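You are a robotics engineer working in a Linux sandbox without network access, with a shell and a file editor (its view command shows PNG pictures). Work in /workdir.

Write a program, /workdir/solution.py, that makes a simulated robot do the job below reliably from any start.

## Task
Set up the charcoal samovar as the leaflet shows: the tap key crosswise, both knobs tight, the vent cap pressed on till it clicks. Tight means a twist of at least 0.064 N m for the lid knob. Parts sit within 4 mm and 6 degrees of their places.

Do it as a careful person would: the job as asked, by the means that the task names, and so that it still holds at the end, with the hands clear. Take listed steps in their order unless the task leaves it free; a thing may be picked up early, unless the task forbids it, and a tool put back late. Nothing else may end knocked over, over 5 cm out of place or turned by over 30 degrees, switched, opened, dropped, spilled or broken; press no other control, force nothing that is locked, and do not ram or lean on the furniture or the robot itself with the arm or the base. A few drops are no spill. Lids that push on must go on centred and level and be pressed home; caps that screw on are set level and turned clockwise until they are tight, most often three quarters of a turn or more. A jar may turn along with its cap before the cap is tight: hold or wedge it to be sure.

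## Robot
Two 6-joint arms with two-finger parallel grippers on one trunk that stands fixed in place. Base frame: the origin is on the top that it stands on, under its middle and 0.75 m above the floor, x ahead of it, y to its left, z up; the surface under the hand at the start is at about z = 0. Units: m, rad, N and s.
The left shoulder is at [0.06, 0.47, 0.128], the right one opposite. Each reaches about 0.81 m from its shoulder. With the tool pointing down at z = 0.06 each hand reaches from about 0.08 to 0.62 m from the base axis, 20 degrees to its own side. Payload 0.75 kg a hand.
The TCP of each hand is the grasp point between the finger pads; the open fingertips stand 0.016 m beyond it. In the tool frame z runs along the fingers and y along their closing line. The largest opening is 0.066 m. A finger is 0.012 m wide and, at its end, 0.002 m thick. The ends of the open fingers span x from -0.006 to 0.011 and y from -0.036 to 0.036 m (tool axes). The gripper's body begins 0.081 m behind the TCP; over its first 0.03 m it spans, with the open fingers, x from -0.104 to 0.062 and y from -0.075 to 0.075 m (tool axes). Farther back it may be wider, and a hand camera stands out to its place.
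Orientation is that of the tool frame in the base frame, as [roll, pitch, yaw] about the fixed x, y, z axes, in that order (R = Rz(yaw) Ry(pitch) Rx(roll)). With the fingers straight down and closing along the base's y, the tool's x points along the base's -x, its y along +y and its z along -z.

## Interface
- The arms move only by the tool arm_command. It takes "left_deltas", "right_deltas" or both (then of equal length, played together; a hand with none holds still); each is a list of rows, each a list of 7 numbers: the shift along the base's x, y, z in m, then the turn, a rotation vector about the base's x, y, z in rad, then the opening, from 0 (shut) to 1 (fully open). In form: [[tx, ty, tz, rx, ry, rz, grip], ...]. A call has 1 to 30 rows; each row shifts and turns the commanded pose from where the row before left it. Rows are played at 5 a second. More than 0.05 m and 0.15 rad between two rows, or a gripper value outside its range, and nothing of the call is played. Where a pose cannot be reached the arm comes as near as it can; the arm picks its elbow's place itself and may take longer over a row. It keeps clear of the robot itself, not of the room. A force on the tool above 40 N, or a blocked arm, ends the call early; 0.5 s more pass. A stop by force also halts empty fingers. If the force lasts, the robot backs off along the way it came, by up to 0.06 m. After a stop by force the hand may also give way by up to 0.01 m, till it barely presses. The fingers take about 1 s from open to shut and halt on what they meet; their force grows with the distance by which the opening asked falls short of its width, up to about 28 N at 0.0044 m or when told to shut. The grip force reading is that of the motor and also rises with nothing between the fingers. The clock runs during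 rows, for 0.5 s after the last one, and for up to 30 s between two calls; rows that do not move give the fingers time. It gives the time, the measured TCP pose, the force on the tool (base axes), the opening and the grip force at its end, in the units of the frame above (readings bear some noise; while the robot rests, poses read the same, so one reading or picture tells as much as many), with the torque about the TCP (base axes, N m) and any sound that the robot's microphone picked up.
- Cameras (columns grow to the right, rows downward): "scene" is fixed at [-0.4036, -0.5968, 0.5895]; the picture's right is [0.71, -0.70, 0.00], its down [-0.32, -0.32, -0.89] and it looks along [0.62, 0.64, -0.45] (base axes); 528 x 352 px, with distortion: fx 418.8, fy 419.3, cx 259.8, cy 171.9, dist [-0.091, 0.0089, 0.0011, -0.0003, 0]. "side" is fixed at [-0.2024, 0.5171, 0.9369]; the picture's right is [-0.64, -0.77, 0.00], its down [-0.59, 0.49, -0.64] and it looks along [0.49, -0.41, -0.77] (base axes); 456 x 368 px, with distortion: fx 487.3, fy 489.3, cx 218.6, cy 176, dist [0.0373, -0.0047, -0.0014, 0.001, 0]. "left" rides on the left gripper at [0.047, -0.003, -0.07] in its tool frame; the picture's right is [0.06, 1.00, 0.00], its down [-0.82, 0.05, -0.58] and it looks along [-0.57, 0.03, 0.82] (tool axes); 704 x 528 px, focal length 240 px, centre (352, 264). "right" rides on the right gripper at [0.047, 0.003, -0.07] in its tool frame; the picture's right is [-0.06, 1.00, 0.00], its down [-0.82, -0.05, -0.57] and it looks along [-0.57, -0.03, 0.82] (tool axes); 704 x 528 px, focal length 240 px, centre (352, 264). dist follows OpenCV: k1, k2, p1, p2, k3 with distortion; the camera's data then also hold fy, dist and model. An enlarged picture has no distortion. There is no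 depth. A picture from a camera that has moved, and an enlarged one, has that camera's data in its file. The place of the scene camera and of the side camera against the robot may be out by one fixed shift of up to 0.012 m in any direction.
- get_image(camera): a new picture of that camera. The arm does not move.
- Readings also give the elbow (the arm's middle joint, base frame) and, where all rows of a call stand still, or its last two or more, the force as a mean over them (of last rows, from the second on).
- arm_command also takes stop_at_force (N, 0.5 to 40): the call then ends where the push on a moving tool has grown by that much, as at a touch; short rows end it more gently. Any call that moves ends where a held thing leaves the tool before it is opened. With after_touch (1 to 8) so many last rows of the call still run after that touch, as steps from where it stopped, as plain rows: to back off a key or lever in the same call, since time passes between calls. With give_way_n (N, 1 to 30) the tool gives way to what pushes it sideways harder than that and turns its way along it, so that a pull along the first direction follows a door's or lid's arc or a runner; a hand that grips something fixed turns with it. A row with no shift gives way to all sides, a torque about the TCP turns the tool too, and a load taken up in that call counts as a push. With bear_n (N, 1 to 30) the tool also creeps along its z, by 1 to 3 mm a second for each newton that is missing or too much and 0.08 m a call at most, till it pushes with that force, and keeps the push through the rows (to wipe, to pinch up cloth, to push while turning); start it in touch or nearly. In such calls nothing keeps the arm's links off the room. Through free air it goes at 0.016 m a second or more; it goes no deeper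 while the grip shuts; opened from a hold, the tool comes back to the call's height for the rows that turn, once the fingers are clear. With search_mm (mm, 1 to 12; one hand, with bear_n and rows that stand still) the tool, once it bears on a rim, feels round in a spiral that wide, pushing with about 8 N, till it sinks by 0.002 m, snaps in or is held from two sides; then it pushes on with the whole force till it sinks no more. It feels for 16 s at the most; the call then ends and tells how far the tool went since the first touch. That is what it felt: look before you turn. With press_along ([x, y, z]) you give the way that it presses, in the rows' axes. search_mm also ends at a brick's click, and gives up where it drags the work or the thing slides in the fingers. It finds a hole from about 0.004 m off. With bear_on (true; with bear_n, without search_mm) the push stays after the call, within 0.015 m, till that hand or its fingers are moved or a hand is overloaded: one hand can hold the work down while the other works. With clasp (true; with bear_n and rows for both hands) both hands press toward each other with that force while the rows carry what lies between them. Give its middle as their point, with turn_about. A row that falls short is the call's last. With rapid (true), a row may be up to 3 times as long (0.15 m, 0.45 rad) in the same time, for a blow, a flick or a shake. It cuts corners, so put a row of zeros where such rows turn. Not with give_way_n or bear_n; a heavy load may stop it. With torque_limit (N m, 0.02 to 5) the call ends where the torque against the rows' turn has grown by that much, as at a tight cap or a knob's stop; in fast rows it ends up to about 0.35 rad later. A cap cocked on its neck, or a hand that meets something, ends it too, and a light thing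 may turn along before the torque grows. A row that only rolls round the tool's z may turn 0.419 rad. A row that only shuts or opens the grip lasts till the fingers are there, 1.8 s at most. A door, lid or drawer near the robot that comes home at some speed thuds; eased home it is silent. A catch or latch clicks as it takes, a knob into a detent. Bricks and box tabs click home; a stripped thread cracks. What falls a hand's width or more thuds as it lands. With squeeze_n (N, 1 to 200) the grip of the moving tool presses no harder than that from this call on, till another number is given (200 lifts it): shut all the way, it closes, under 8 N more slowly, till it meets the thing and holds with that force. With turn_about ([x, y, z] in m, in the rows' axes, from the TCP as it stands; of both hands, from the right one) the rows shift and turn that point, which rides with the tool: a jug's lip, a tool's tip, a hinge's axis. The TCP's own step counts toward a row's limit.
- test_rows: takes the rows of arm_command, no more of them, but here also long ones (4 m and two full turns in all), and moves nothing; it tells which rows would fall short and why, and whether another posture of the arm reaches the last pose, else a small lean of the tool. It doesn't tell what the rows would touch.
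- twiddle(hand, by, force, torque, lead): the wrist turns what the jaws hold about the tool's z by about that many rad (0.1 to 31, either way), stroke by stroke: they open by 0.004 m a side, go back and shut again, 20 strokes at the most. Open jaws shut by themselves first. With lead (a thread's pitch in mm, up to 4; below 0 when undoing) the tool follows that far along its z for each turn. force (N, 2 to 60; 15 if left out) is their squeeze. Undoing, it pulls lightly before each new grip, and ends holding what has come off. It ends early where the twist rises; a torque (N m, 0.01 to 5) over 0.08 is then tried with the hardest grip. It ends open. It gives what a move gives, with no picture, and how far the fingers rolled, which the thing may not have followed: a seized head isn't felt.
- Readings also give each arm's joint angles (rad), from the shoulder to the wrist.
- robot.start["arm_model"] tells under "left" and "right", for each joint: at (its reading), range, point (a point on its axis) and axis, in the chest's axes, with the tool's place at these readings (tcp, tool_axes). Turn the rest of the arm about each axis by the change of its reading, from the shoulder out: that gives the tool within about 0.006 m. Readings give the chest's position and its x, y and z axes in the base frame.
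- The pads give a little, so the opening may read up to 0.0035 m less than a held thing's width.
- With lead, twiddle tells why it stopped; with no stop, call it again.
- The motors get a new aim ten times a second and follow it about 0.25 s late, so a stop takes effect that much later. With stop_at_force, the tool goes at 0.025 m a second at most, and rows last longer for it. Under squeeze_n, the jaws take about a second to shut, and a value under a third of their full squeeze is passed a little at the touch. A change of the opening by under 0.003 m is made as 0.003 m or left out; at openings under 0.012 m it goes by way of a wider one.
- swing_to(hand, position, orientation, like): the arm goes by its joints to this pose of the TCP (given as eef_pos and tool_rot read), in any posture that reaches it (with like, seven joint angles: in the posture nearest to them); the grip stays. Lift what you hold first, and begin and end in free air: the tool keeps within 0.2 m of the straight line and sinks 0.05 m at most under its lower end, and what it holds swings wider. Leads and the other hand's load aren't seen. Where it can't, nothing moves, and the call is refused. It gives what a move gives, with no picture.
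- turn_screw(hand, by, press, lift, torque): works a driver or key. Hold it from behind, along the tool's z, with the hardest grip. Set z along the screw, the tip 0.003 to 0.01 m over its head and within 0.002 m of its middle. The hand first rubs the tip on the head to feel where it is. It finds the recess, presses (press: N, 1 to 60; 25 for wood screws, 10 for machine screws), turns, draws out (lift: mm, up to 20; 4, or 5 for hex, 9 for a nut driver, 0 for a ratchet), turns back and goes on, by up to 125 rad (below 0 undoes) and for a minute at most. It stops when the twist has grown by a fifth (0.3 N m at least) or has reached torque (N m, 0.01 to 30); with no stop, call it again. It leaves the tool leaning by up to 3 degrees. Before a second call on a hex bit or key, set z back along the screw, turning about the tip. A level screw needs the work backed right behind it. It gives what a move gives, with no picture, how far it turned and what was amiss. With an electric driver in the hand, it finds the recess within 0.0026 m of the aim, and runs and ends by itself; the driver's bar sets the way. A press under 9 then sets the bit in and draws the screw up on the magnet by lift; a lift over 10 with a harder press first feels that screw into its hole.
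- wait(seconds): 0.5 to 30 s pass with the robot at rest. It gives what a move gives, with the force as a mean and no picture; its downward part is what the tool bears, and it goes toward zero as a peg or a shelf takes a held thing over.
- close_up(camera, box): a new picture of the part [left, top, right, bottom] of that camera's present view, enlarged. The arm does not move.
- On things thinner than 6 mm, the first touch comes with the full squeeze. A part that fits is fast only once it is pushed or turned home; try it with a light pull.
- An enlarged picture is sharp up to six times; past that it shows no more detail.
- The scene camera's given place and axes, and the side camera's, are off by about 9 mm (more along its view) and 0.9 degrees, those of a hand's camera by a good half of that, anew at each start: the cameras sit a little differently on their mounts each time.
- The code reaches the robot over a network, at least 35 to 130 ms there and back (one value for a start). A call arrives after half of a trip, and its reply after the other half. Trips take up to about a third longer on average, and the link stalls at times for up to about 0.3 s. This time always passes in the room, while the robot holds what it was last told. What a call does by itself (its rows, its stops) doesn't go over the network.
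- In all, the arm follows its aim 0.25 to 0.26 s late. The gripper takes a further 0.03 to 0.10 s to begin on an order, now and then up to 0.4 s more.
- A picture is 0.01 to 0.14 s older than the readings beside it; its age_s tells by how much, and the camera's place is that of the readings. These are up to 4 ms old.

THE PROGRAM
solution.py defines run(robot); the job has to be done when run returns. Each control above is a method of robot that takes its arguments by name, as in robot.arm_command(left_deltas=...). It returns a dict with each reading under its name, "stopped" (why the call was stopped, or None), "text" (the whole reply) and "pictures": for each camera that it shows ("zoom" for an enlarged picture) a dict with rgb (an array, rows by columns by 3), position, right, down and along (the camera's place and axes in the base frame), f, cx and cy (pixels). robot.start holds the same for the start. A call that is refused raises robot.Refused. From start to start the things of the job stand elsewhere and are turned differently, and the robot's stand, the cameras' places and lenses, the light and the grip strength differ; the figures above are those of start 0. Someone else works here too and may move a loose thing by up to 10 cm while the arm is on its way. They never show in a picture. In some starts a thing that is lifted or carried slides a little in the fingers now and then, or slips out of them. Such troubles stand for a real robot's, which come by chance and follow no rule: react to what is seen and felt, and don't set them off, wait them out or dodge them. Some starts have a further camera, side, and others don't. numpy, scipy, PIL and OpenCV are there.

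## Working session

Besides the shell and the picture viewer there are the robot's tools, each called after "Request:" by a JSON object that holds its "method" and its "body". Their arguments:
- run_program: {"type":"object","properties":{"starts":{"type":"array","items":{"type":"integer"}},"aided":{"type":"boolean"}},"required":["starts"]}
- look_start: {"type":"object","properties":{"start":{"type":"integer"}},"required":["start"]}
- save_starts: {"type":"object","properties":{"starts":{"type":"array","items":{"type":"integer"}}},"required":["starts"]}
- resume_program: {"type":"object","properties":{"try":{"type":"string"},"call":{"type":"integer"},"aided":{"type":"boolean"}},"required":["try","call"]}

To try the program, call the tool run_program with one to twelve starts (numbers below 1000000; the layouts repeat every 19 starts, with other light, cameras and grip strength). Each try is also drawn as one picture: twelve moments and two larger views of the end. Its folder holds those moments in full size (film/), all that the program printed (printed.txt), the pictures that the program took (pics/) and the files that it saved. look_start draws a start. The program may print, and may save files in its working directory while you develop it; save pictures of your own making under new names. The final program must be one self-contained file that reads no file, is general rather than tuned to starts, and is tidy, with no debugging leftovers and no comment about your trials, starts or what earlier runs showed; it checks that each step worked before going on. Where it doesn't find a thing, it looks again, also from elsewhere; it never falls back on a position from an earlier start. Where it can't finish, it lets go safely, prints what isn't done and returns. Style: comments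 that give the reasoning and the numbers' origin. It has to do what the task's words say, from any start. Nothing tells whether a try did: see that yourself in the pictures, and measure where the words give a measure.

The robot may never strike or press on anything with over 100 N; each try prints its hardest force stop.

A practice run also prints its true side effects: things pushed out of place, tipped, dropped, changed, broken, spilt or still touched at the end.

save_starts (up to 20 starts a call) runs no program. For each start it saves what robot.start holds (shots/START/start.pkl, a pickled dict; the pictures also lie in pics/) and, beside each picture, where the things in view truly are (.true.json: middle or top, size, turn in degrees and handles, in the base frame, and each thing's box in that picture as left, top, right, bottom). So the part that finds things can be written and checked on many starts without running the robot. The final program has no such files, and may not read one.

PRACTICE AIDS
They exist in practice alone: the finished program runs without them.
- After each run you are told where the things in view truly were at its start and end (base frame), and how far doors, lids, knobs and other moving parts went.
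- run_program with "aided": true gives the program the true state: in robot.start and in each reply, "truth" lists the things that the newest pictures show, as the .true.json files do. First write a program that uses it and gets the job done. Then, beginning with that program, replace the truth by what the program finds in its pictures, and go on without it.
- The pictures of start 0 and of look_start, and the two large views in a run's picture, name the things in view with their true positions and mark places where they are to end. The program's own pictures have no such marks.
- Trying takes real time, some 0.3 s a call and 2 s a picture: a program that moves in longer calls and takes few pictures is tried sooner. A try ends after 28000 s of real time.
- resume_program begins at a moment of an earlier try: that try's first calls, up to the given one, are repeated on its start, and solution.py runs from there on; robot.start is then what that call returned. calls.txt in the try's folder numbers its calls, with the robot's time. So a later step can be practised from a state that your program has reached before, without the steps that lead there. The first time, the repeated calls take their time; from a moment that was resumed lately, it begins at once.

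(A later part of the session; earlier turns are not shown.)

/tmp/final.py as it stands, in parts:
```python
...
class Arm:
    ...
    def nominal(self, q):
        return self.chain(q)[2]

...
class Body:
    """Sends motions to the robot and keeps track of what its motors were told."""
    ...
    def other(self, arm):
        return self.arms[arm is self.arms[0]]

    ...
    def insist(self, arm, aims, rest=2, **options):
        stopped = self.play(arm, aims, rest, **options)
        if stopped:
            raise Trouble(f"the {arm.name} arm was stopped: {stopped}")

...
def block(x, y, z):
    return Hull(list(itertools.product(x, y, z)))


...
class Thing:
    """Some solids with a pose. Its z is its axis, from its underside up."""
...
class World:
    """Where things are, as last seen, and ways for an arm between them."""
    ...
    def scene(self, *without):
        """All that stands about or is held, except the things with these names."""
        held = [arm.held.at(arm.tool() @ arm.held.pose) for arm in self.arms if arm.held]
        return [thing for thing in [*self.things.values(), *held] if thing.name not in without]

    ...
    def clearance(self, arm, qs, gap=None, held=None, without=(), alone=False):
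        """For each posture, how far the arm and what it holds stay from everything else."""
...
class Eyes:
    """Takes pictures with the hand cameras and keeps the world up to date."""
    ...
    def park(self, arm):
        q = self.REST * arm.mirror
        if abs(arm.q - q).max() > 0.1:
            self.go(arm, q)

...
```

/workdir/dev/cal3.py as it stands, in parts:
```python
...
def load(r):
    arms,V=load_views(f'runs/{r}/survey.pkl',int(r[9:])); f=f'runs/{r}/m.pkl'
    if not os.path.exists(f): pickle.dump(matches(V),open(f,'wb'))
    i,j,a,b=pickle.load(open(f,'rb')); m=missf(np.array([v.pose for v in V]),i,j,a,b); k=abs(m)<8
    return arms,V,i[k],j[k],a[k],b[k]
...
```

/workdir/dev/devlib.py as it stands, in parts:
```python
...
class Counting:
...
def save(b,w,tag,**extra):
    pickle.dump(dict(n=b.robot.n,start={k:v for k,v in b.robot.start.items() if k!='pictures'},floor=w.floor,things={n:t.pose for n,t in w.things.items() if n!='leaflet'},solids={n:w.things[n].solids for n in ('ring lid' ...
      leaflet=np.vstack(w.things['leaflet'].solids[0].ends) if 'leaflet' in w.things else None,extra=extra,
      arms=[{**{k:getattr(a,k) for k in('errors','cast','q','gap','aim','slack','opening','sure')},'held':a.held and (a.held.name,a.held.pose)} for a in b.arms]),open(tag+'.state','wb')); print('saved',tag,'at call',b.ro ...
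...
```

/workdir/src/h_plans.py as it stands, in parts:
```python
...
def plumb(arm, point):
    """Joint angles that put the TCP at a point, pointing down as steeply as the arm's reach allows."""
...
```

View /workdir/runs/038_start17/film.png

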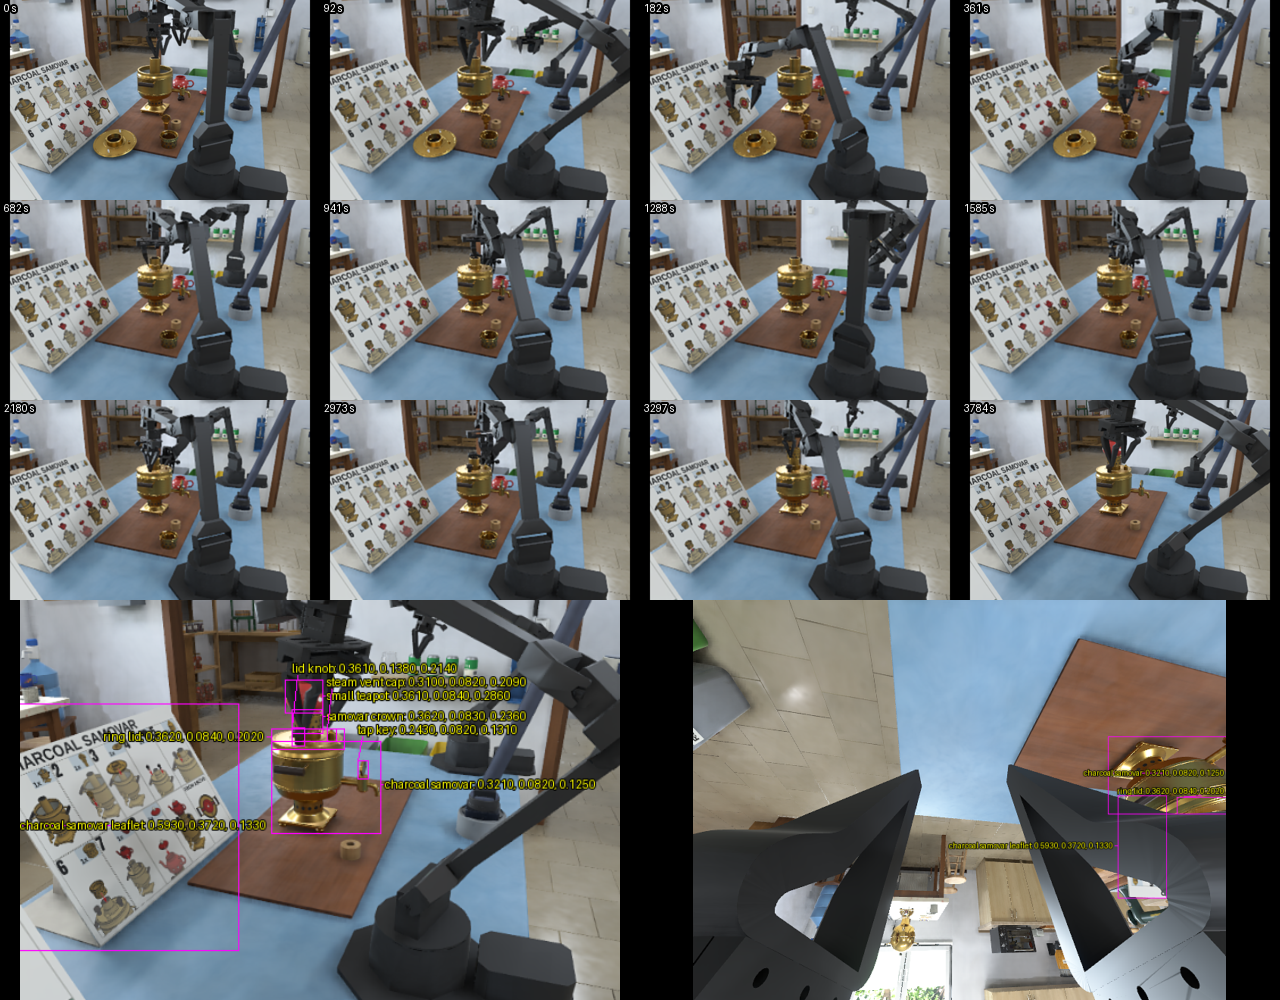

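```bash
cd /workdir; f=runs/038_start17/printed.txt; awk '/^first knob right/,/Done: screw the first/' $f | cut -c1-150
```

```text
first knob right True 3.41 lean 50.0 [41. 55.]
 sight first knob [ 0.1 -0.8  0.  -0.4 -0.3 -0.3] 0.78
 at [-0.5  0.2  0.1  2.   4.4 -3.2]
 gap 23.2
 base ring lid [ -0.7  -0.6  -0.5   0.8 -10.7   6.8] 0.79
 locate first knob [ 1.8  0.2 -4.1 -7.   6.6 -0.1] 0.62
 hover [-0.8 -0.4 -0.7 16.8 -9.2 -3.7]
 down [ 0.2  0.  -1.2 14.2 -7.3 -2.3]
 base ring lid [-0.9 -0.6 -0.4  2.9  7.5  0.1] 0.81
 locate first knob [ -0.2  -0.8  -2.3  10.1 -16.9   0.2] 0.72
 miss [ 0.4 -0.2 -0.6] 0.6
 base ring lid [ 1.8  1.3  0.8 -3.3  4.6 -2.5] 0.84
 locate first knob [1.7 1.7 1.6 3.3 2.6 0. ] 0.74
 lid turned 0.43
check first knob [-0.   0.1  0. ] 0.4 0
 sight samovar [-1.1 -0.3  0.1 -0.4  0.5  2.6] 0.48
 at [ 0.4 -0.3  0.4 -0.2 -4.   1.8]
 gap 15.7
 sight first knob [ 0.9 -0.  -0.6 -2.3  1.7 -0. ] 0.7
  stroke 537 1.09 -0.01 False [ 0.2 -0.9 -4. ] [-2.8  0.7 -5.3] 5.75 23.1
  stroke 548 1.1 0.01 False [ 0.6 -1.2 -0.5] [-1.5 -0.2 -1.7] 5.45 23.5
  stroke 564 1.1 0.08 False [1.5 1.4 1.8] [1.7 2.2 0.2] 5.79 23.6
  stroke 584 1.1 0.06 False [ 1.5 -0.2  5.5] [-0.6  1.8  4.6] 5.62 23.5
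  stroke 598 1.09 -0.01 False [0.4 0.3 2.1] [-1.5  0.9  0.7] 4.91 23.5
  stroke 617 1.1 0.02 False [ 1.1 -0.5 -0.4] [-2.7 -0.4 -4.8] 4.08 23.5
  stroke 632 1.1 0.06 False [ 0.  -0.5  3.6] [-3.2  1.2  1.3] 6.15 23.6
  stroke 643 1.1 0.1 False [ 0.2  1.2 -1.1] [-0.2  2.7 -2.5] 6.22 23.6
  stroke 653 1.09 0.08 False [-0.5  0.1 -0.4] [-2.   1.3 -2.7] 6.15 23.5
  stroke 668 1.09 0.02 False [ 0.7  0.1 -0.1] [-2.2  0.4 -1.6] 5.47 23.6
  stroke 677 1.1 -0.03 False [ 1.3 -0.5 -2.7] [-2.2  0.3 -3.8] 5.3 23.4
  stroke 683 1.1 0.04 False [ 1.2  0.2 -1.9] [-0.7  0.5 -3.4] 5.59 23.5
  stroke 690 1.1 0.06 False [ 0.8  0.5 -0.8] [-0.7  0.6 -2.2] 5.45 23.5
  stroke 705 1.09 0.07 False [-0.8  0.9  6.1] [-1.5  1.3  4.9] 6.04 23.3
  stroke 725 1.1 0.04 False [-1.   1.4 10.6] [-2.   2.9  9.2] 6.33 22.7
Mishap: the first knob isn't between the fingers
review [-0.   1.6  0.1 -0.   0.   5.8] 0.42
 base ring lid [ 1.2 -1.2 -0.  -0.1 -1.9  0. ] 0.85
 locate first knob [ 0.8 -1.3 -2.2 -2.8 -1.3 -0. ] 0.76
 lid turned -0.37
check first knob [ 0.   0.1 -2.2] 0.51 0
 sight samovar [-0.2  2.   0.9 12.4 -5.8 11.5] 0.5
 at [-0.  -0.4  1.   6.9 -3.4  3.6]
 gap 15.7
 sight first knob [ 0.6 -0.1 -0.7 -1.5  1.4 -0. ] 0.7
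  stroke 809 1.19 0.12 False [ 0.1 -0.4  1.1] [-1.8  0.  -0.4] 5.39 23.4
  stroke 826 1.19 0.09 False [-0.5 -0.6  8.1] [-3.9  0.8  6.7] 5.23 23.3
Mishap: the first knob isn't between the fingers
review [ 0.3  1.1  0.1  0.  -0.   3.3] 0.43
 base ring lid [ 0.7 -0.8 -0.3 -0.2  4.5 -0. ] 0.85
 locate first knob [-0.7 -0.7 -0.5  3.1 -2.3  0. ] 0.76
 lid turned -1.53
check first knob [ 0.   0.2 -2.4] 0.61 0
 sight samovar [-0.1  1.9  0.9 12.8 -3.8  8.7] 0.5
 at [-1.2 -0.7 -0.5 -3.2  7.5  2.3]
 gap 15.7
 sight first knob [ 0.7  0.  -0.6 -2.3  0.8 -0. ] 0.72
  stroke 938 1.2 0.08 False [ 0.5 -0.1 -0. ] [-1.5  0.1 -1.6] 5.39 23.5
  stroke 945 1.2 0.07 False [ 0.6  0.3 -0.8] [-1.   1.3 -2.2] 4.82 23.5
  stroke 958 1.19 0.08 False [-0.4  0.8  3.6] [-2.5  1.1  2.1] 5.12 23.6
  stroke 966 1.2 0.1 False [ 0.5 -0.1 -0.4] [-2.2 -0.1 -1.6] 4.92 23.5
  stroke 973 1.02 -0.13 True [0.9 0.8 0.9] [-0.3  1.2 -0.2] 5.09 23.4
  stroke 986 0.33 -0.09 True [-0.7  1.9 11.9] [-1.   2.7 11.2] 5.87 22.7
 base ring lid [-0.1  2.3  0.4  3.4 -2.9 -0. ] 0.88
 locate first knob [ 0.   2.2 -0.5 -5.2  8.6 -0. ] 0.74
 lid turned 0.23
check first knob [ 0.   0.1 -3.2] 0.33 0
Done: screw the first knob tight
```

```bash
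cd /workdir; f=runs/038_start17/printed.txt; awk '/^vent cap left/,/Done: press/' $f | cut -c1-150 | grep -av "base samovar\|locate"; for s in 10 2 9 27; do echo == $s;  grep -aE "press|snap|sight vent" runs/038_start$s/printed.txt | cut -c1-100; done
```

```text
vent cap left True 2.28 lean 0.0 [32.9 46.9]
 sight vent cap [-0.   0.2 -0.4 -1.9 -1.3 -0. ] 0.89
 at [-0.2  0.6  1.5  3.5 -2.5 -1.9]
 gap 15.1
 base ring lid [-1.2 -1.2  0.4  1.1 -4.2  4.7] 0.81
 hover [-0.1 -0.2  0.3  2.4 -0.2 -0.9]
 down [  0.7   0.8  -0.9  -4.7 -13.2   2.1]
 base ring lid [ 1.3  1.1 -0.7 -2.9 -8.7 -0.5] 0.82
 miss [0.2 0.5 1.3] 3.72
 base ring lid [-0.1  0.1  0.2  4.3 10.9 -4.1] 0.82
 lid turned -0.14
check vent cap [-0.5 -0.  -0.3] 0.06 0
 sight samovar [-0.4  1.8  0.4 13.3 -4.7  9.7] 0.5
 at [ 0.4 -0.4  0.5 -0.1 -3.6 -5.9]
 gap 15.7
 sight vent cap [ 0.1  0.3 -0.5 -0.8 -0.9 -0. ] 0.8
  press 3 [ 0.4 -0.   0.9] [ 3.3 -5.9  2.8]
  press 6 [0.4 0.8 0.8] [ 2.1 -3.6  2.8]
  press 9 [-0.3  2.1  0.3] [ 1.1 -2.3  4.5]
  press 12 [ 0.1  1.8 -0.1] [ 4.4 -8.2 12.6]
  press 15 [ 0.   1.9 -0.2] [ 4.1 -7.4 14.2]
  press 18 [-0.1  2.1 -0.4] [ 3.4 -7.3 15.6]
  press 21 [-0.1  2.3 -0.2] [ 2.3 -5.5 15.6]
  press 24 [-0.   2.4 -0.2] [ 3.  -6.3 18.5]
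  press 27 [-0.1  2.3 -0.3] [ 1.3 -4.7 19.9]
  press 30 [-0.2  2.4 -0.4] [ 0.7 -4.  21.5]
Mishap: the vent cap doesn't click
review [ 0.8 -0.2  2.  -0.  -0.  -4. ] 0.39
 base ring lid [-0.4  0.7 -2.  -1.5 -0.3 10.3] 0.85
 lid turned 0.36
check vent cap [-0.7 -0.  -0.4] 0.12 0
 sight samovar [-1.5  0.3  0.  -3.  -0.2 -0.5] 0.49
 at [ -0.    0.4   1.2   9.1  -3.1 -13.3]
 gap 15.7
 sight vent cap [-0.1  0.1 -0.5 -1.3 -0.1 -0. ] 0.79
  press 3 [0.6 0.9 0.7] [  8.1 -12.9   9.6]
  press 6 [0.4 2.  0.6] [  8.8 -13.6  12.9]
  press 9 [0.1 3.1 0.3] [ 1.6 -3.5  5.5]
  press 12 [0.1 3.2 0.3] [ 4.3 -8.2 11.6]
  press 15 [0.2 3.3 0.1] [  8.3 -13.8  18.9]
  press 18 [0.3 3.2 0. ] [  7.4 -14.1  22. ]
  press 21 [ 0.   3.5 -0.1] [  6.  -11.4  21.2]
  press 24 [ 0.2  3.8 -0.2] [  5.4 -11.6  23.3]
  press 27 [ 0.1  3.9 -0.3] [  6.2 -12.8  27.5]
  press 30 [ 0.   4.  -0.4] [  6.5 -14.   29.8]
Mishap: the vent cap doesn't click
review [-1.1  0.7 -1.5  0.  -0.   1.8] 0.32
 base ring lid [-1.2 -1.3 -0.5 -3.8  1.8 -0.9] 0.84
 lid turned -0.1
check vent cap [-0.1 -0.  -0.3] 0.77 0
 sight samovar [-0.4  0.1 -0.3 -2.9 -4.2  2.3] 0.41
 at [ 0.3 -0.4  0.4 -0.9 -2.5 -8.1]
 gap 15.7
 sight vent cap [ 0.2  0.5 -0.5 -2.2  0.3 -0. ] 0.79
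  press 3 [-0.1  1.1  1. ] [  7.3 -11.4   8. ]
  press 6 [-0.1  1.2  0.9] [  7.4 -12.1  10.4]
  press 9 [-0.5  2.5  0.6] [ 3.4 -5.7  7.8]
  press 12 [-0.4  2.5  0.2] [ 4.3 -8.  12.5]
  press 15 [-0.4  2.5  0.2] [  7.9 -13.8  19.3]
  press 18 [-0.4  2.9  0. ] [ 1.9 -5.2 14.2]
  press 21 [-0.5  3.2 -0.1] [ 0.4 -3.  13.4]
  press 24 [-0.5  3.3  0.2] [ 1.9 -5.6 18.5]
  press 27 [-0.5  3.3  0.2] [ 4.  -9.7 23.8]
  press 30 [-0.6  3.3 -0.1] [ 3.5 -9.  25. ]
Mishap: the vent cap doesn't click
review [-1.3  0.4 -0.1  0.  -0.   3. ] 0.38
 base ring lid [ 1.9  1.   0.6  4.6 -4.1 -0.2] 0.83
 lid turned 0.32
check vent cap [-0.6 -0.  -0.3] 0.19 0
 sight samovar [-0.7  0.3 -0.1 -1.5 -0.4  0.9] 0.48
 at [-0.3 -0.6  1.6 -1.6  6.2  5.7]
 gap 15.7
 sight vent cap [ 0.2  0.3 -0.5 -1.1 -0.4 -0. ] 0.82
  press 3 [-1.1  0.8  0.7] [  6.8 -11.3   7.7]
  press 6 [-0.9  1.7  0.9] [  7.5 -11.7  10.3]
  press 9 [-1.   1.8  0.1] [  7.4 -12.3  12.6]
  press 12 [-1.2  1.8 -0. ] [  6.4 -11.1  15. ]
  press 15 [-1.3  1.9 -0.2] [  7.1 -12.6  18.4]
  press 18 [-1.4  2.1 -0.1] [ 1.2 -4.1 12.6]
  press 21 [-1.7  2.2 -0.1] [  7.5 -12.6  21.9]
  press 24 [-1.9  2.4 -0.2] [ 2.8 -7.7 19.2]
  press 27 [-1.9  2.5 -0.2] [  6.2 -13.6  26.4]
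  press 30 [-1.9  2.6 -0.3] [  7.9 -15.6  31. ]
Mishap: the vent cap doesn't click
review [ 0.3  1.5 -0.2  0.  -0.  13.1] 0.36
 base ring lid [-0.1 -0.5  0.6 -0.8 -0.  -7.5] 0.82
 lid turned -0.18
check vent cap [-0.5 -0.  -0.4] 0.1 0
 sight samovar [-0.9 -0.4 -0.1 -3.8 -0.  -6. ] 0.48
 at [-0.4 -0.5  0.2 -1.7  1.5  5. ]
 gap 15.7
 sight vent cap [ 0.1  0.4 -0.5 -0.6 -0.9 -0. ] 0.77
  press 3 [-0.7  0.9  0.5] [-0.5  0.3 -1.1]
  press 6 [-0.6  0.8  0.5] [ 6.  -9.6  8.6]
  press 9 [-0.7  1.1  0.2] [ 3.9 -6.7  8.9]
   # 1901 arm_command heard: snap
  press 12 [-1.   0.8 -0.8] [  8.1 -14.3  16.7]
Done: press the vent cap on
== 10
 sight vent cap [ 0.3 -0.1 -0.1  0.5  1.6  0.9] 0.86
 sight vent cap [ 0.5  0.2 -0.4  0.2 -0.5  0. ] 0.81
  press 3 [-1.5  0.2 -0. ] [  8.9 -14.    7.2]
  press 6 [-2.   0.4  0. ] [ 4.4 -7.2  4.1]
  press 9 [-2.3  0.3 -0. ] [  7.5 -11.8   9.6]
  press 12 [-2.5  0.5 -0. ] [ 6.4 -9.1  9.8]
  press 15 [-3.1  0.4 -0.3] [ 3.1 -3.4  6.9]
  press 18 [-3.5  0.4 -0.6] [ 1.  -0.4  7.9]
  press 21 [-3.5  0.3 -1. ] [  8.9 -12.1  20.4]
  press 24 [-3.7  0.7 -0.9] [ 1.4  0.4 12.4]
  press 27 [-3.5  0.4 -0.9] [  8.7 -11.7  25. ]
  press 30 [-3.4  0.7 -1. ] [ 3.6 -2.5 20. ]
 sight vent cap [ 0.6 -0.  -0.3 -0.9 -1.4  0. ] 0.83
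  press 3 [0.1 0.4 0. ] [ 10.1 -15.6   9.1]
  press 6 [-0.1  0.8  0. ] [  9.6 -15.2  10. ]
  press 9 [-0.4  0.9 -0.2] [  8.9 -14.   12.8]
  press 12 [-0.8  1.3 -0.4] [  9.6 -14.1  14.5]
  press 15 [-1.2  1.3 -0.6] [ 5.  -6.8 10.9]
  press 18 [-1.4  1.2 -0.6] [ 6.5 -8.9 14.6]
  press 21 [-1.3  1.3 -0.5] [ 6.9 -9.2 17.4]
  press 24 [-1.2  1.6 -0.9] [  8.1 -10.1  20.8]
   # 1314 arm_command heard: snap
  press 27 [-1.   1.3 -1.1] [  9.  -10.9  22.6]
Done: press the vent cap on
== 2
 sight vent cap [-0.4 -0.1 -0.  -0.2 -0.3  0.5] 0.84
 sight vent cap [-0.   0.7 -0.5 -0.2 -0.4  0. ] 0.81
  press 3 [0.1 0.9 0.5] [  8.  -14.5   8.8]
  press 6 [0.1 1.  0.5] [  7.4 -13.7  10.5]
  press 9 [0.1 1.4 0.4] [  5.7 -10.    8.3]
   # 1109 arm_command heard: snap
  press 12 [-0.4  1.7 -0.7] [  7.  -12.6  12.8]
Done: press the vent cap on
== 9
 sight vent cap [-0.1  0.1 -0.3 -0.6 -0.   0. ] 0.92
 sight vent cap [ 0.5 -0.5 -0.3 -1.6 -1.1 -0. ] 0.81
  press 3 [-0.1  1.3  0.1] [  6.9 -16.2   9.3]
  press 6 [-0.2  1.3  0.2] [ 1.3 -2.2  1.8]
  press 9 [-0.3  1.7 -0. ] [  5.9 -13.8  13. ]
  press 12 [-0.4  2.  -0. ] [ 3.3 -7.7  9.6]
   # 1170 arm_command heard: snap
  press 15 [-0.8  3.1 -1.1] [-1.8  3.6  2.4]
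Done: press the vent cap on
== 27
 sight vent cap [ 0.1  0.5  0.2 -0.7  1.3 -1. ] 0.9
 sight vent cap [ 0.6 -0.5 -0.6 -1.1 -1.   0. ] 0.8
  press 3 [-1.2 -2.6  5.8] [-3.2 -5.5 -5.1]
  press 6 [ 0.6 -3.1  5.6] [3.1 5.9 4.6]
  press 9 [ 1.2 -3.3  3.9] [2.8 6.1 5.2]
  press 12 [ 1.4 -3.6  2.8] [0.1 0.2 1.8]
  press 15 [ 2.1 -4.7  0.3] [-4.6 -8.2 -2.7]
  press 18 [ 2.4 -4.8  0. ] [1.  2.4 7.2]
  press 21 [ 3.6 -5.8 -4.4] [-1.1 -1.9  3.4]
  press 24 [ 4.6 -7.  -5.8] [ -4.2 -10.1   1.4]
  press 27 [ 6.7 -7.5 -7.4] [2.  0.3 9.9]
  press 30 [ 6.8 -7.5 -7.5] [-0.8 -5.   8.5]
   # 1141 arm_command heard: snap
Done: press the vent cap on
```

```bash
cd /workdir; python3 -c "
import json,glob
d=json.load(open(glob.glob('shots/17/pics/*scene.true.json')[0])); print([t for t in (d if isinstance(d,list) else d['things']) if 'cap' in t['name'] or 'ring' in t['name']])"; grep -a saved runs/038_start17/printed.txt | tr '\n' ';'; grep -a saved runs/038_start27/printed.txt | tr '\n' ';'; awk '$1>=1105 && $1<=1145' runs/038_start27/calls.txt | cut -c1-140; ls runs/02[7-9]* runs/03[01]* -d
```

```text
[{'name': 'ring lid', 'centre': [0.392, 0.387, 0.022], 'size': [0.148, 0.148, 0.029], 'yaw': -83.0, 'tilt': 7, 'foot_top_z': [-0.002, 0.047], 'box': [146, 227, 223, 278]}, {'name': 'steam vent cap', 'centre': [0.158, 0.04, 0.011], 'size': [0.017, 0.017, 0.022], 'yaw': 157.0, 'tilt': 0, 'foot_top_z': [0.0, 0.022], 'box': [334, 193, 342, 203]}]
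saved s1 at call 176 t 314.2;saved s2 at call 270 t 470.6;saved s3 at call 408 t 715.7;saved s4 at call 1007 t 1702.3;saved s5 at call 1016 t 1725.1;saved s6 at call 1362 t 2350.2;saved s7 at call 1371 t 2373.1;saved s8 at call 1910 t 3198.0;saved s9 at call 1921 t 3222.7;saved s10 at call 2034 t 3407.9;saved s11 at call 2140 t 3584.9;saved s12 at call 2239 t 3757.2;saved s13 at call 2248 t 3776.3;saved s1 at call 176 t 308.3;saved s2 at call 299 t 504.2;saved s3 at call 398 t 682.0;saved s4 at call 670 t 1172.4;saved s5 at call 717 t 1256.8;saved s6 at call 995 t 1759.4;saved s7 at call 1010 t 1791.5;saved s8 at call 1149 t 2010.2;saved s9 at call 1164 t 2040.3;saved s10 at call 1251 t 2185.9;saved s11 at call 1333 t 2324.1;saved s12 at call 1427 t 2481.4;saved s13 at call 1436 t 2503.1;1105 1954.2 s arm_command
1106 1955.4 s arm_command
1107 1956.6 s arm_command
1108 1957.8 s arm_command
1109 1959.0 s arm_command
1110 1960.1 s arm_command
1111 1961.3 s arm_command
1112 1962.9 s arm_command
1113 1964.3 s arm_command
1114 1964.4 s test_rows
1115 1968.5 s arm_command
1116 1969.7 s arm_command
1117 1969.8 s close_up
1118 1971.6 s arm_command
1119 1973.0 s arm_command
1120 1974.5 s arm_command
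1121 1975.7 s arm_command
1122 1976.9 s arm_command
1123 1978.1 s arm_command
1124 1979.3 s arm_command
1125 1980.4 s arm_command
1126 1981.6 s arm_command
1127 1982.8 s arm_command
1128 1984.0 s arm_command
1129 1985.2 s arm_command
1130 1986.3 s arm_command
1131 1987.5 s arm_command
1132 1988.7 s arm_command
1133 1989.9 s arm_command
1134 1991.0 s arm_command
1135 1992.2 s arm_command
1136 1993.4 s arm_command
1137 1994.5 s arm_command
1138 1995.7 s arm_command
1139 1996.9 s arm_command
1140 1998.1 s arm_command
1141 1999.2 s arm_command
1142 2000.8 s arm_command
1143 2002.2 s arm_command
1144 2003.4 s arm_command
1145 2004.9 s arm_command
runs/027_start0
runs/028_start0
runs/029_start0
runs/030_start0
runs/031_start0
```

```bash
cd /workdir; cat > solution.py <<'E'
import sys; sys.path.insert(0,'/workdir/dev')
from devlib import *
def run(robot):
    b=Body(Counting(robot)); w=World(b.arms); e=Eyes(b,w); R=[]
    w.things = {"unknown": Thing("unknown", [block((140, 800), (-250, 250), (0, 255)), block((340, 800), (-600, 600), (0, 265))])}
    for arm in b.arms:
        e.park(b.other(arm))
        for r in (0.42,0.555):
            q=plumb(arm,arm.shoulder*[1,1,0]+[r*.4,-r*.917*np.sign(arm.shoulder[1]),.31 if r<.5 else .30]) if r<.5 else None
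            if q is None:
                q=plumb(arm,arm.shoulder*[1,1,0]+[r*.4,-r*.917*np.sign(arm.shoulder[1]),.23]); q[1]-=.15
            e.go(arm,q); R.append((arm.name,r,'go',arm.aim.copy(),arm.q.copy()))
            d=np.array([.2,1,.4,.3,.3,0])*1e-3
            for s in [5]*10+[-5]*14+[5]*12+[-30,-5,-5,36,5,5,-42,-5,48,5,-54,-5,60,-66,-5]:
                b.insist(arm,[arm.aim+s*d]); R.append((arm.name,r,s,arm.aim.copy(),arm.q.copy()))
    pickle.dump(R,open('R.pkl','wb'))
E
```

```text
(no output)
```

Request:
{"method": "run_program", "body": {"starts": [17,27,2]}}

```text
start 17: the program ran to its end; ended at 265 s after 218 calls; force stops 0; side effects: none; picture: runs/039_start17/film.png
truly, at the start (base frame, m): tap key middle [0.262, 0.224, 0.039], turned -169.0 degrees; ring lid middle [0.392, 0.387, 0.022], turned -83.0 degrees; samovar crown middle [0.219, 0.326, 0.028], turned 45.0 degrees; small teapot middle [0.321, -0.209, 0.046], turned -176.0 degrees; small teapot lid middle [0.186, -0.195, 0.024], turned -128.0 degrees; lid knob middle [0.279, -0.064, 0.021], turned -63.0 degrees; lid knob middle [0.294, -0.114, 0.021], turned 41.0 degrees; steam vent cap middle [0.158, 0.04, 0.011], turned 157.0 degrees; charcoal samovar middle [0.319, 0.075, 0.125], turned -90.0 degrees; tea board middle [0.325, 0.075, 0.017], turned -90.0 degrees; charcoal samovar leaflet middle [0.593, 0.372, 0.133], turned -91.0 degrees
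truly, at the end (base frame, m): tap key middle [0.262, 0.224, 0.039], turned -169.0 degrees; ring lid middle [0.392, 0.387, 0.022], turned -83.0 degrees; samovar crown middle [0.219, 0.326, 0.028], turned 45.0 degrees; small teapot middle [0.321, -0.209, 0.046], turned -176.0 degrees; small teapot lid middle [0.186, -0.195, 0.024], turned -128.0 degrees; lid knob middle [0.279, -0.064, 0.021], turned -63.0 degrees; lid knob middle [0.294, -0.114, 0.021], turned 41.0 degrees; steam vent cap middle [0.158, 0.04, 0.011], turned 157.0 degrees; charcoal samovar middle [0.319, 0.075, 0.125], turned -90.0 degrees; tea board middle [0.325, 0.075, 0.017], turned -90.0 degrees; charcoal samovar leaflet middle [0.593, 0.372, 0.133], turned -91.0 degrees

start 27: the program ran to its end; ended at 261 s after 218 calls; force stops 0; side effects: none; picture: runs/039_start27/film.png
truly, at the start (base frame, m): tap key middle [0.078, -0.206, 0.01], turned 35.0 degrees; ring lid middle [0.351, 0.254, 0.023], turned 175.0 degrees; samovar crown middle [0.178, 0.279, 0.028], turned -104.0 degrees; small teapot middle [0.395, -0.287, 0.046], turned 129.0 degrees; small teapot lid middle [0.243, -0.299, 0.024], turned -123.0 degrees; lid knob middle [0.129, -0.17, 0.02], turned 72.0 degrees; lid knob middle [0.245, -0.203, 0.021], turned -5.0 degrees; steam vent cap middle [0.13, -0.135, 0.016], turned -60.0 degrees; charcoal samovar leaflet middle [0.547, 0.228, 0.133], turned -90.0 degrees; charcoal samovar middle [0.269, -0.025, 0.125], turned -90.0 degrees; tea board middle [0.275, -0.025, 0.017], turned -90.0 degrees
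truly, at the end (base frame, m): tap key middle [0.078, -0.206, 0.01], turned 35.0 degrees; ring lid middle [0.351, 0.254, 0.023], turned 175.0 degrees; samovar crown middle [0.178, 0.279, 0.028], turned -104.0 degrees; small teapot middle [0.395, -0.287, 0.046], turned 129.0 degrees; small teapot lid middle [0.243, -0.299, 0.024], turned -123.0 degrees; lid knob middle [0.129, -0.17, 0.02], turned 72.0 degrees; lid knob middle [0.245, -0.203, 0.021], turned -5.0 degrees; steam vent cap middle [0.13, -0.135, 0.016], turned -60.0 degrees; charcoal samovar middle [0.269, -0.025, 0.125], turned -90.0 degrees; tea board middle [0.275, -0.025, 0.017], turned -90.0 degrees; charcoal samovar leaflet middle [0.547, 0.228, 0.133], turned -90.0 degrees; scrap tray middle [0.035, 0.645, 0.014], turned -90.0 degrees

start 2: the program ran to its end; ended at 261 s after 218 calls; force stops 0; side effects: none; picture: runs/039_start2/film.png
truly, at the start (base frame, m): tap key middle [0.18, 0.2, 0.041], turned -90.0 degrees; ring lid middle [0.344, 0.338, 0.023], turned -96.0 degrees; samovar crown middle [0.19, 0.342, 0.028], turned -156.0 degrees; small teapot middle [0.383, -0.186, 0.046], turned 135.0 degrees; small teapot lid middle [0.147, -0.245, 0.021], turned -175.0 degrees; lid knob middle [0.0, -0.146, 0.013], turned 32.0 degrees; lid knob middle [0.165, -0.08, 0.024], turned -90.0 degrees; steam vent cap middle [0.24, -0.113, 0.017], turned 2.0 degrees; charcoal samovar middle [0.269, 0.075, 0.125], turned -90.0 degrees; tea board middle [0.275, 0.075, 0.017], turned -90.0 degrees; charcoal samovar leaflet middle [0.542, 0.381, 0.133], turned -90.0 degrees
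truly, at the end (base frame, m): tap key middle [0.18, 0.2, 0.041], turned -90.0 degrees; ring lid middle [0.344, 0.338, 0.023], turned -96.0 degrees; samovar crown middle [0.19, 0.342, 0.028], turned -156.0 degrees; small teapot middle [0.383, -0.186, 0.046], turned 135.0 degrees; small teapot lid middle [0.147, -0.245, 0.021], turned -175.0 degrees; lid knob middle [0.0, -0.146, 0.013], turned 32.0 degrees; lid knob middle [0.165, -0.08, 0.024], turned -90.0 degrees; steam vent cap middle [0.24, -0.113, 0.017], turned 2.0 degrees; charcoal samovar middle [0.269, 0.075, 0.125], turned -90.0 degrees; tea board middle [0.275, 0.075, 0.017], turned -90.0 degrees; charcoal samovar leaflet middle [0.542, 0.381, 0.133], turned -90.0 degrees
```

```bash
cd /workdir; cat > /tmp/t9.py <<'E'
import pickle,numpy as np
np.set_printoptions(precision=0,suppress=True,linewidth=250)
for s in (17,27,2):
    R=pickle.load(open(f'/workdir/runs/039_start{s}/R.pkl','rb'))
    for k in range(0,len(R),52):
        r=R[k:k+52]; A=np.array([x[3] for x in r]); Q=np.array([x[4] for x in r]); E=(A-Q)*1e3; D=np.diff(Q,axis=0)*1e3
        print(s,r[0][0],r[0][1],'e+',E[[8,9,10,34,35,36],1],'e-',E[[22,23,24],1],'j3 e+',E[[10,36],2],'e-',E[[24],2],' jumps e',E[37:,1])
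        if s==17: print('     went',D[:36,1],D[36:,1])
E
python3 /tmp/t9.py
```

```text
17 left 0.42 e+ [ 0. -9. -5. -6. -8. -6.] e- [-38. -35. -38.] j3 e+ [-8. -4.] e- [-6.]  jumps e [-36. -37. -37. -13. -11.  -6. -39. -37.  -2.  -5. -42. -40.   6. -33. -33.]
     went [ 6. 11.  2.  8.  8.  1.  6.  1. 15.  1.  0.  0.  0. -0. -0. -1. -1. -3. -6. -7. -8. -2. -7. -2. -2.  0. -0. -0.  1. -1.  3.  0.  5. 12.  8.  3.] [  0.  -5.  -4.  12.   2.   1. -10.  -7.  13.   8. -17.  -7.  14. -27.  -5.]
17 left 0.555 e+ [-14. -18. -19. -25. -20. -15.] e- [-46. -29. -32.] j3 e+ [11.  7.] e- [-10.]  jumps e [-45. -49. -52. -16. -11. -22. -61. -63. -19. -23. -75. -60.  -5. -52. -54.]
     went [  3.  17.   3.   2.   7.  14.   4.   2.   9.   6.   1.  -0.  -0.  -0.  -1.  -3.  -2. -11.  -2.  -1.  -1. -13. -22.  -2.   0.  -1.   1.   0.  11.   4.   5.   4.   5.  15.  -0.   0.] [ -0.  -1.  -3.   0.   0.  16.  -3.  -3.   4.   9.  -2. -20.   6. -19.  -3.]
17 right 0.42 e+ [-2. -5. -2. -1. -3. -2.] e- [-39. -43. -48.] j3 e+ [-0. -4.] e- [6.]  jumps e [-32. -36. -41.  -5.  -2.  -6. -33. -38.  -5.  -7. -41. -41.  -7. -39. -44.]
     went [ 5.  1.  5.  7.  4.  6.  4.  3.  7.  2.  3.  0.  1.  0. -1. -0. -1. -5. -3. -3. -6. -7. -1. -0. -6. -1. -1. -0.  0. -0.  2.  2.  5.  2.  7.  4.] [  1.  -1.  -0.  -0.   2.   9. -15.  -0.  15.   8. -21.  -5.  25. -33.  -0.]
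17 right 0.555 e+ [-22. -18. -18. -14. -11. -13.] e- [-46. -41. -39.] j3 e+ [12.  7.] e- [-9.]  jumps e [-43. -48. -44. -10. -16. -26. -56. -58.  -6.  -1. -36. -41. -28. -64. -67.]
     went [  0.   4.   2.   5.   8.   7.  23.  -1.   1.   5.   1.   1.  -0.  -1.  -1.   2.  -2. -14.  -0.  -3.  -1. -13. -11.  -7.  -0.  -2.   1.   2.  -2.   7.   7.  -1.   7.   7.   2.   7.] [  0.   1. -10.   2.  11.  16. -12.  -4.  -3.  -0. -19.  -0.  47. -30.  -2.]
27 left 0.42 e+ [-0. -0. -4. -6. -9. -3.] e- [-37. -39. -41.] j3 e+ [-7. -3.] e- [-4.]  jumps e [-34. -38. -42.  -6.  -1.  -3. -41. -43.  -1.  -6. -40. -35.  -6. -37. -37.]
27 left 0.555 e+ [-14. -12. -10. -18. -13.  -7.] e- [-44. -44. -49.] j3 e+ [ 2. -0.] e- [1.]  jumps e [-41. -45. -48. -16. -11. -16. -52. -58. -13.  -8. -52. -57.  -9. -51. -53.]
27 right 0.42 e+ [-6. -5. -3. -2. -3. -0.] e- [-36. -40. -44.] j3 e+ [-2. -5.] e- [-8.]  jumps e [-30. -34. -39.  -7.  -7.  -4. -45. -43.  -6.  -5. -38. -40.  -5. -44. -48.]
27 right 0.555 e+ [ -7. -14. -10. -14. -14. -18.] e- [-42. -46. -49.] j3 e+ [ 3. 11.] e- [14.]  jumps e [-47. -48. -54. -19. -13.  -9. -41. -45. -16. -20. -47. -49.  -8. -44. -48.]
2 left 0.42 e+ [ 1. -2. -1.  1. -6. -5.] e- [-44. -43. -42.] j3 e+ [-5. -4.] e- [-5.]  jumps e [-35. -40. -44.  -7.  -3.  -2. -44. -37.  -4.  -4. -44. -44.  -3. -41. -42.]
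2 left 0.555 e+ [ -7.  -9.  -4.  -5.  -5. -14.] e- [-48. -50. -52.] j3 e+ [-1.  3.] e- [-3.]  jumps e [-42. -47. -52. -14. -10.  -7. -51. -55. -13. -15. -62. -52.  -1. -38. -44.]
2 right 0.42 e+ [-4. -4. -3. -6. -5. -2.] e- [-35. -39. -39.] j3 e+ [-4. -5.] e- [-6.]  jumps e [-34. -39. -40.  -5.  -3.  -8. -43. -46.  -8.  -8. -35. -39.  -2. -44. -41.]
2 right 0.555 e+ [-24. -22. -18.  -4. -13. -10.] e- [-33. -38. -43.] j3 e+ [11. -1.] e- [8.]  jumps e [-40. -42. -43.  -8.  -4.  -4. -43. -47. -10. -13. -50. -53.  -9. -61. -64.]
```

```bash
cd /workdir; cat > /tmp/t9.py <<'E'
import pickle,numpy as np
from PIL import Image,ImageDraw
im=Image.new('RGB',(1600,1000),'white'); d=ImageDraw.Draw(im)
for row,s in enumerate((17,27,2)):
    R=pickle.load(open(f'/workdir/runs/039_start{s}/R.pkl','rb'))
    for col,k in enumerate(range(0,len(R),52)):
        r=R[k:k+52]; A=np.array([x[3] for x in r]); Q=np.array([x[4] for x in r]); E=(A-Q)*1e3
        x0,y0=col*400+10,row*333+100
        for v in (20,0,-20,-40,-60): d.line([(x0,y0-3*v),(x0+370,y0-3*v)],fill=(200,200,200))
        for y,c in ((E[:,1],'red'),(E[:,2],'blue'),(E[:,1]+.5*E[:,2],'green'),(E[:,4],'orange')):
            d.line([(x0+7*i,y0-3*v) for i,v in enumerate(y)],fill=c,width=2)
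        d.text((x0,y0-90),f'{s} {r[0][0]} {r[0][1]} q3 {Q[0,2]:.2f}',fill='black')
im.save('/workdir/v/a.png')
E
python3 /tmp/t9.py
```

```text
(no output)
```

View /workdir/v/a.png

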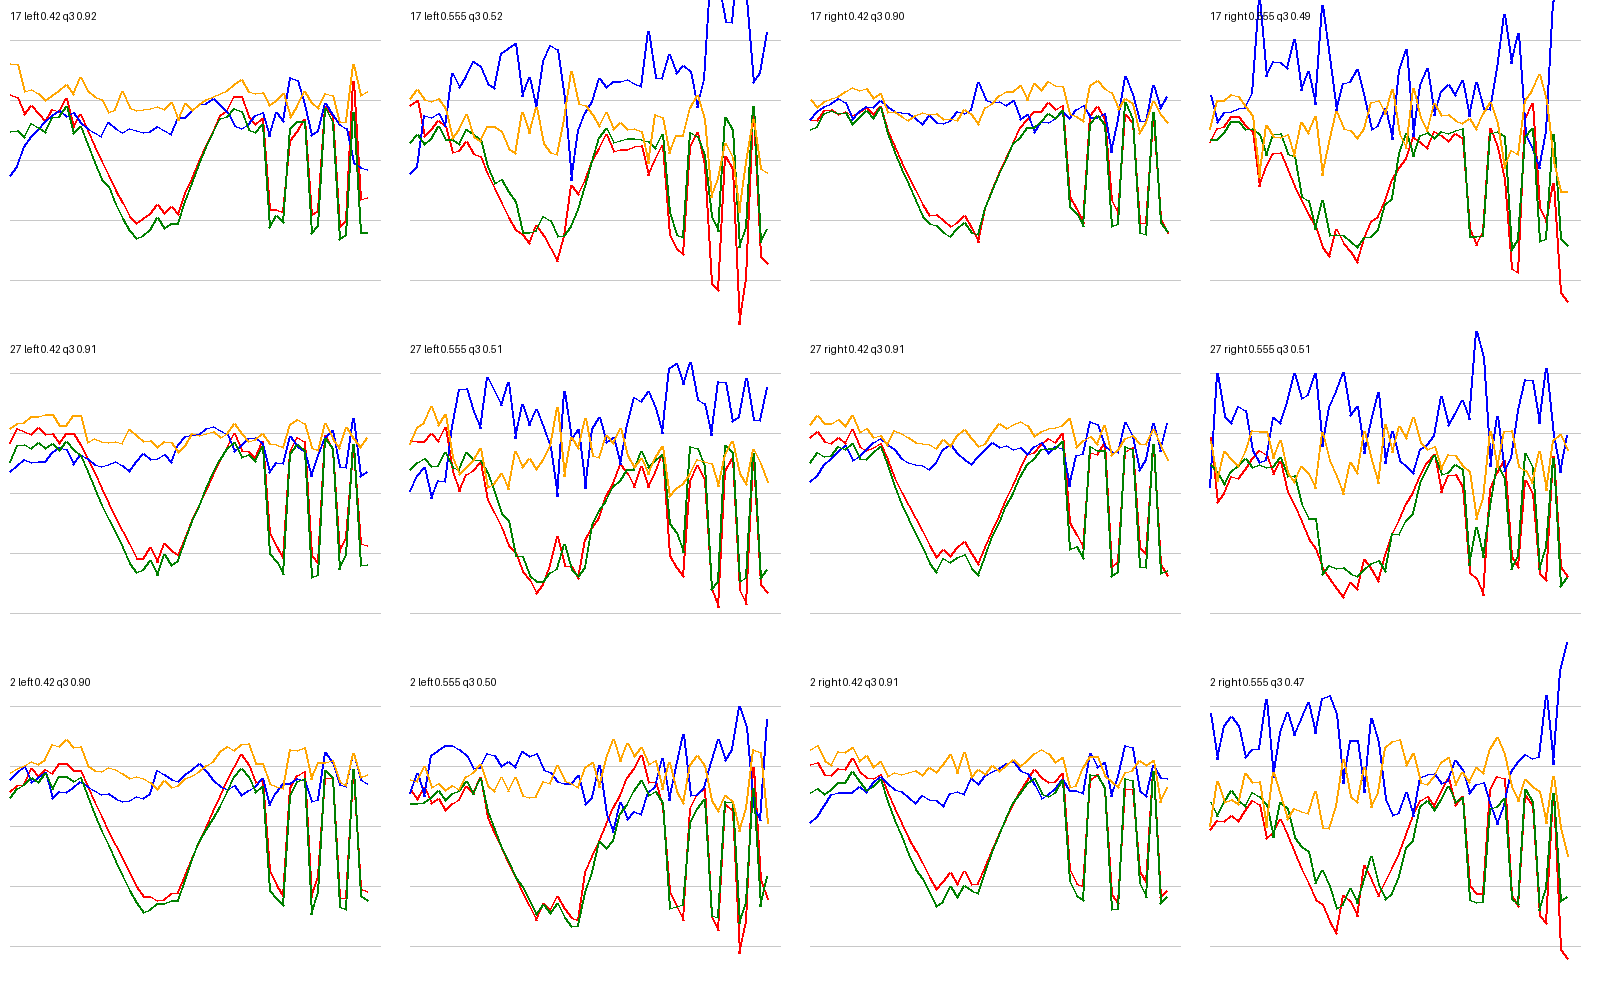

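```bash
cd /workdir; cat > solution.py <<'E'
import sys; sys.path.insert(0,'/workdir/dev')
from devlib import *
def run(robot):
    b=Body(Counting(robot)); w=World(b.arms); e=Eyes(b,w); R=[]
    w.things = {"unknown": Thing("unknown", [block((140, 800), (-250, 250), (0, 255)), block((340, 800), (-600, 600), (0, 275)),block((-100, 800), (-700, 700), (0, 110))])}
    rnd=np.random.default_rng(int(abs(b.arms[0].q[0])*1e5))
    for arm in b.arms:
        e.park(b.other(arm))
        qs=rnd.uniform([-1.5,-.9,.65,-.8,.5,0],[-.9,.8,2.4,.8,2,0],(400,6))*arm.mirror
        T=arm.nominal(qs); qs=qs[(T[:,2,2]<0)&(T[:,2,3]<.45)]
        qs=qs[w.clearance(arm,qs)>.024][:22]
        for q in qs[np.argsort(qs[:,1])]:
            try: e.go(arm,q)
            except Trouble: continue
            R.append((arm.name,0,arm.aim.copy(),arm.q.copy()))
            for s in (1,-1):
                for d,n in (([10,50,25,15,15,10],3),([3,5,4,3,3,3],1),([3,5,4,3,3,3],1)):
                    b.insist(arm,arm.aim+s*np.linspace(0,1,n+1)[1:,None]*d*1e-3); R.append((arm.name,s,arm.aim.copy(),arm.q.copy()))
    pickle.dump(R,open('R.pkl','wb'))
E
```

```text
(no output)
```

Request:
{"method": "run_program", "body": {"starts": [17,27,2]}}

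```text
start 17: the program ran to its end; ended at 489 s after 358 calls; force stops 0; side effects: none; picture: runs/040_start17/film.png
truly, at the start (base frame, m): tap key middle [0.262, 0.224, 0.039], turned -169.0 degrees; ring lid middle [0.392, 0.387, 0.022], turned -83.0 degrees; samovar crown middle [0.219, 0.326, 0.028], turned 45.0 degrees; small teapot middle [0.321, -0.209, 0.046], turned -176.0 degrees; small teapot lid middle [0.186, -0.195, 0.024], turned -128.0 degrees; lid knob middle [0.279, -0.064, 0.021], turned -63.0 degrees; lid knob middle [0.294, -0.114, 0.021], turned 41.0 degrees; steam vent cap middle [0.158, 0.04, 0.011], turned 157.0 degrees; charcoal samovar middle [0.319, 0.075, 0.125], turned -90.0 degrees; tea board middle [0.325, 0.075, 0.017], turned -90.0 degrees; charcoal samovar leaflet middle [0.593, 0.372, 0.133], turned -91.0 degrees
truly, at the end (base frame, m): tap key middle [0.262, 0.224, 0.039], turned -169.0 degrees; ring lid middle [0.392, 0.387, 0.022], turned -83.0 degrees; samovar crown middle [0.219, 0.326, 0.028], turned 45.0 degrees; small teapot middle [0.321, -0.209, 0.046], turned -176.0 degrees; small teapot lid middle [0.186, -0.195, 0.024], turned -128.0 degrees; lid knob middle [0.279, -0.064, 0.021], turned -63.0 degrees; lid knob middle [0.294, -0.114, 0.021], turned 41.0 degrees; steam vent cap middle [0.158, 0.04, 0.011], turned 157.0 degrees; charcoal samovar middle [0.319, 0.075, 0.125], turned -90.0 degrees; tea board middle [0.325, 0.075, 0.017], turned -90.0 degrees; charcoal samovar leaflet middle [0.593, 0.372, 0.133], turned -91.0 degrees

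start 27: the program ran to its end; ended at 483 s after 358 calls; force stops 0; side effects: none; picture: runs/040_start27/film.png
truly, at the start (base frame, m): tap key middle [0.078, -0.206, 0.01], turned 35.0 degrees; ring lid middle [0.351, 0.254, 0.023], turned 175.0 degrees; samovar crown middle [0.178, 0.279, 0.028], turned -104.0 degrees; small teapot middle [0.395, -0.287, 0.046], turned 129.0 degrees; small teapot lid middle [0.243, -0.299, 0.024], turned -123.0 degrees; lid knob middle [0.129, -0.17, 0.02], turned 72.0 degrees; lid knob middle [0.245, -0.203, 0.021], turned -5.0 degrees; steam vent cap middle [0.13, -0.135, 0.016], turned -60.0 degrees; charcoal samovar leaflet middle [0.547, 0.228, 0.133], turned -90.0 degrees; charcoal samovar middle [0.269, -0.025, 0.125], turned -90.0 degrees; tea board middle [0.275, -0.025, 0.017], turned -90.0 degrees
truly, at the end (base frame, m): tap key middle [0.078, -0.206, 0.01], turned 35.0 degrees; ring lid middle [0.351, 0.254, 0.023], turned 175.0 degrees; samovar crown middle [0.178, 0.279, 0.028], turned -104.0 degrees; small teapot middle [0.395, -0.287, 0.046], turned 129.0 degrees; small teapot lid middle [0.243, -0.299, 0.024], turned -123.0 degrees; lid knob middle [0.129, -0.17, 0.02], turned 72.0 degrees; lid knob middle [0.245, -0.203, 0.021], turned -5.0 degrees; steam vent cap middle [0.13, -0.135, 0.016], turned -60.0 degrees; charcoal samovar middle [0.269, -0.025, 0.125], turned -90.0 degrees; charcoal samovar leaflet middle [0.547, 0.228, 0.133], turned -90.0 degrees; tea board middle [0.275, -0.025, 0.017], turned -90.0 degrees; scrap tray middle [0.035, 0.645, 0.014], turned -90.0 degrees

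start 2: the program ran to its end; ended at 475 s after 358 calls; force stops 0; side effects: none; picture: runs/040_start2/film.png
truly, at the start (base frame, m): tap key middle [0.18, 0.2, 0.041], turned -90.0 degrees; ring lid middle [0.344, 0.338, 0.023], turned -96.0 degrees; samovar crown middle [0.19, 0.342, 0.028], turned -156.0 degrees; small teapot middle [0.383, -0.186, 0.046], turned 135.0 degrees; small teapot lid middle [0.147, -0.245, 0.021], turned -175.0 degrees; lid knob middle [0.0, -0.146, 0.013], turned 32.0 degrees; lid knob middle [0.165, -0.08, 0.024], turned -90.0 degrees; steam vent cap middle [0.24, -0.113, 0.017], turned 2.0 degrees; charcoal samovar middle [0.269, 0.075, 0.125], turned -90.0 degrees; tea board middle [0.275, 0.075, 0.017], turned -90.0 degrees; charcoal samovar leaflet middle [0.542, 0.381, 0.133], turned -90.0 degrees
truly, at the end (base frame, m): tap key middle [0.18, 0.2, 0.041], turned -90.0 degrees; ring lid middle [0.344, 0.338, 0.023], turned -96.0 degrees; samovar crown middle [0.19, 0.342, 0.028], turned -156.0 degrees; small teapot middle [0.383, -0.186, 0.046], turned 135.0 degrees; small teapot lid middle [0.147, -0.245, 0.021], turned -175.0 degrees; lid knob middle [0.0, -0.146, 0.013], turned 32.0 degrees; lid knob middle [0.165, -0.08, 0.024], turned -90.0 degrees; steam vent cap middle [0.24, -0.113, 0.017], turned 2.0 degrees; charcoal samovar middle [0.269, 0.075, 0.125], turned -90.0 degrees; tea board middle [0.275, 0.075, 0.017], turned -90.0 degrees; charcoal samovar leaflet middle [0.542, 0.381, 0.133], turned -90.0 degrees
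```

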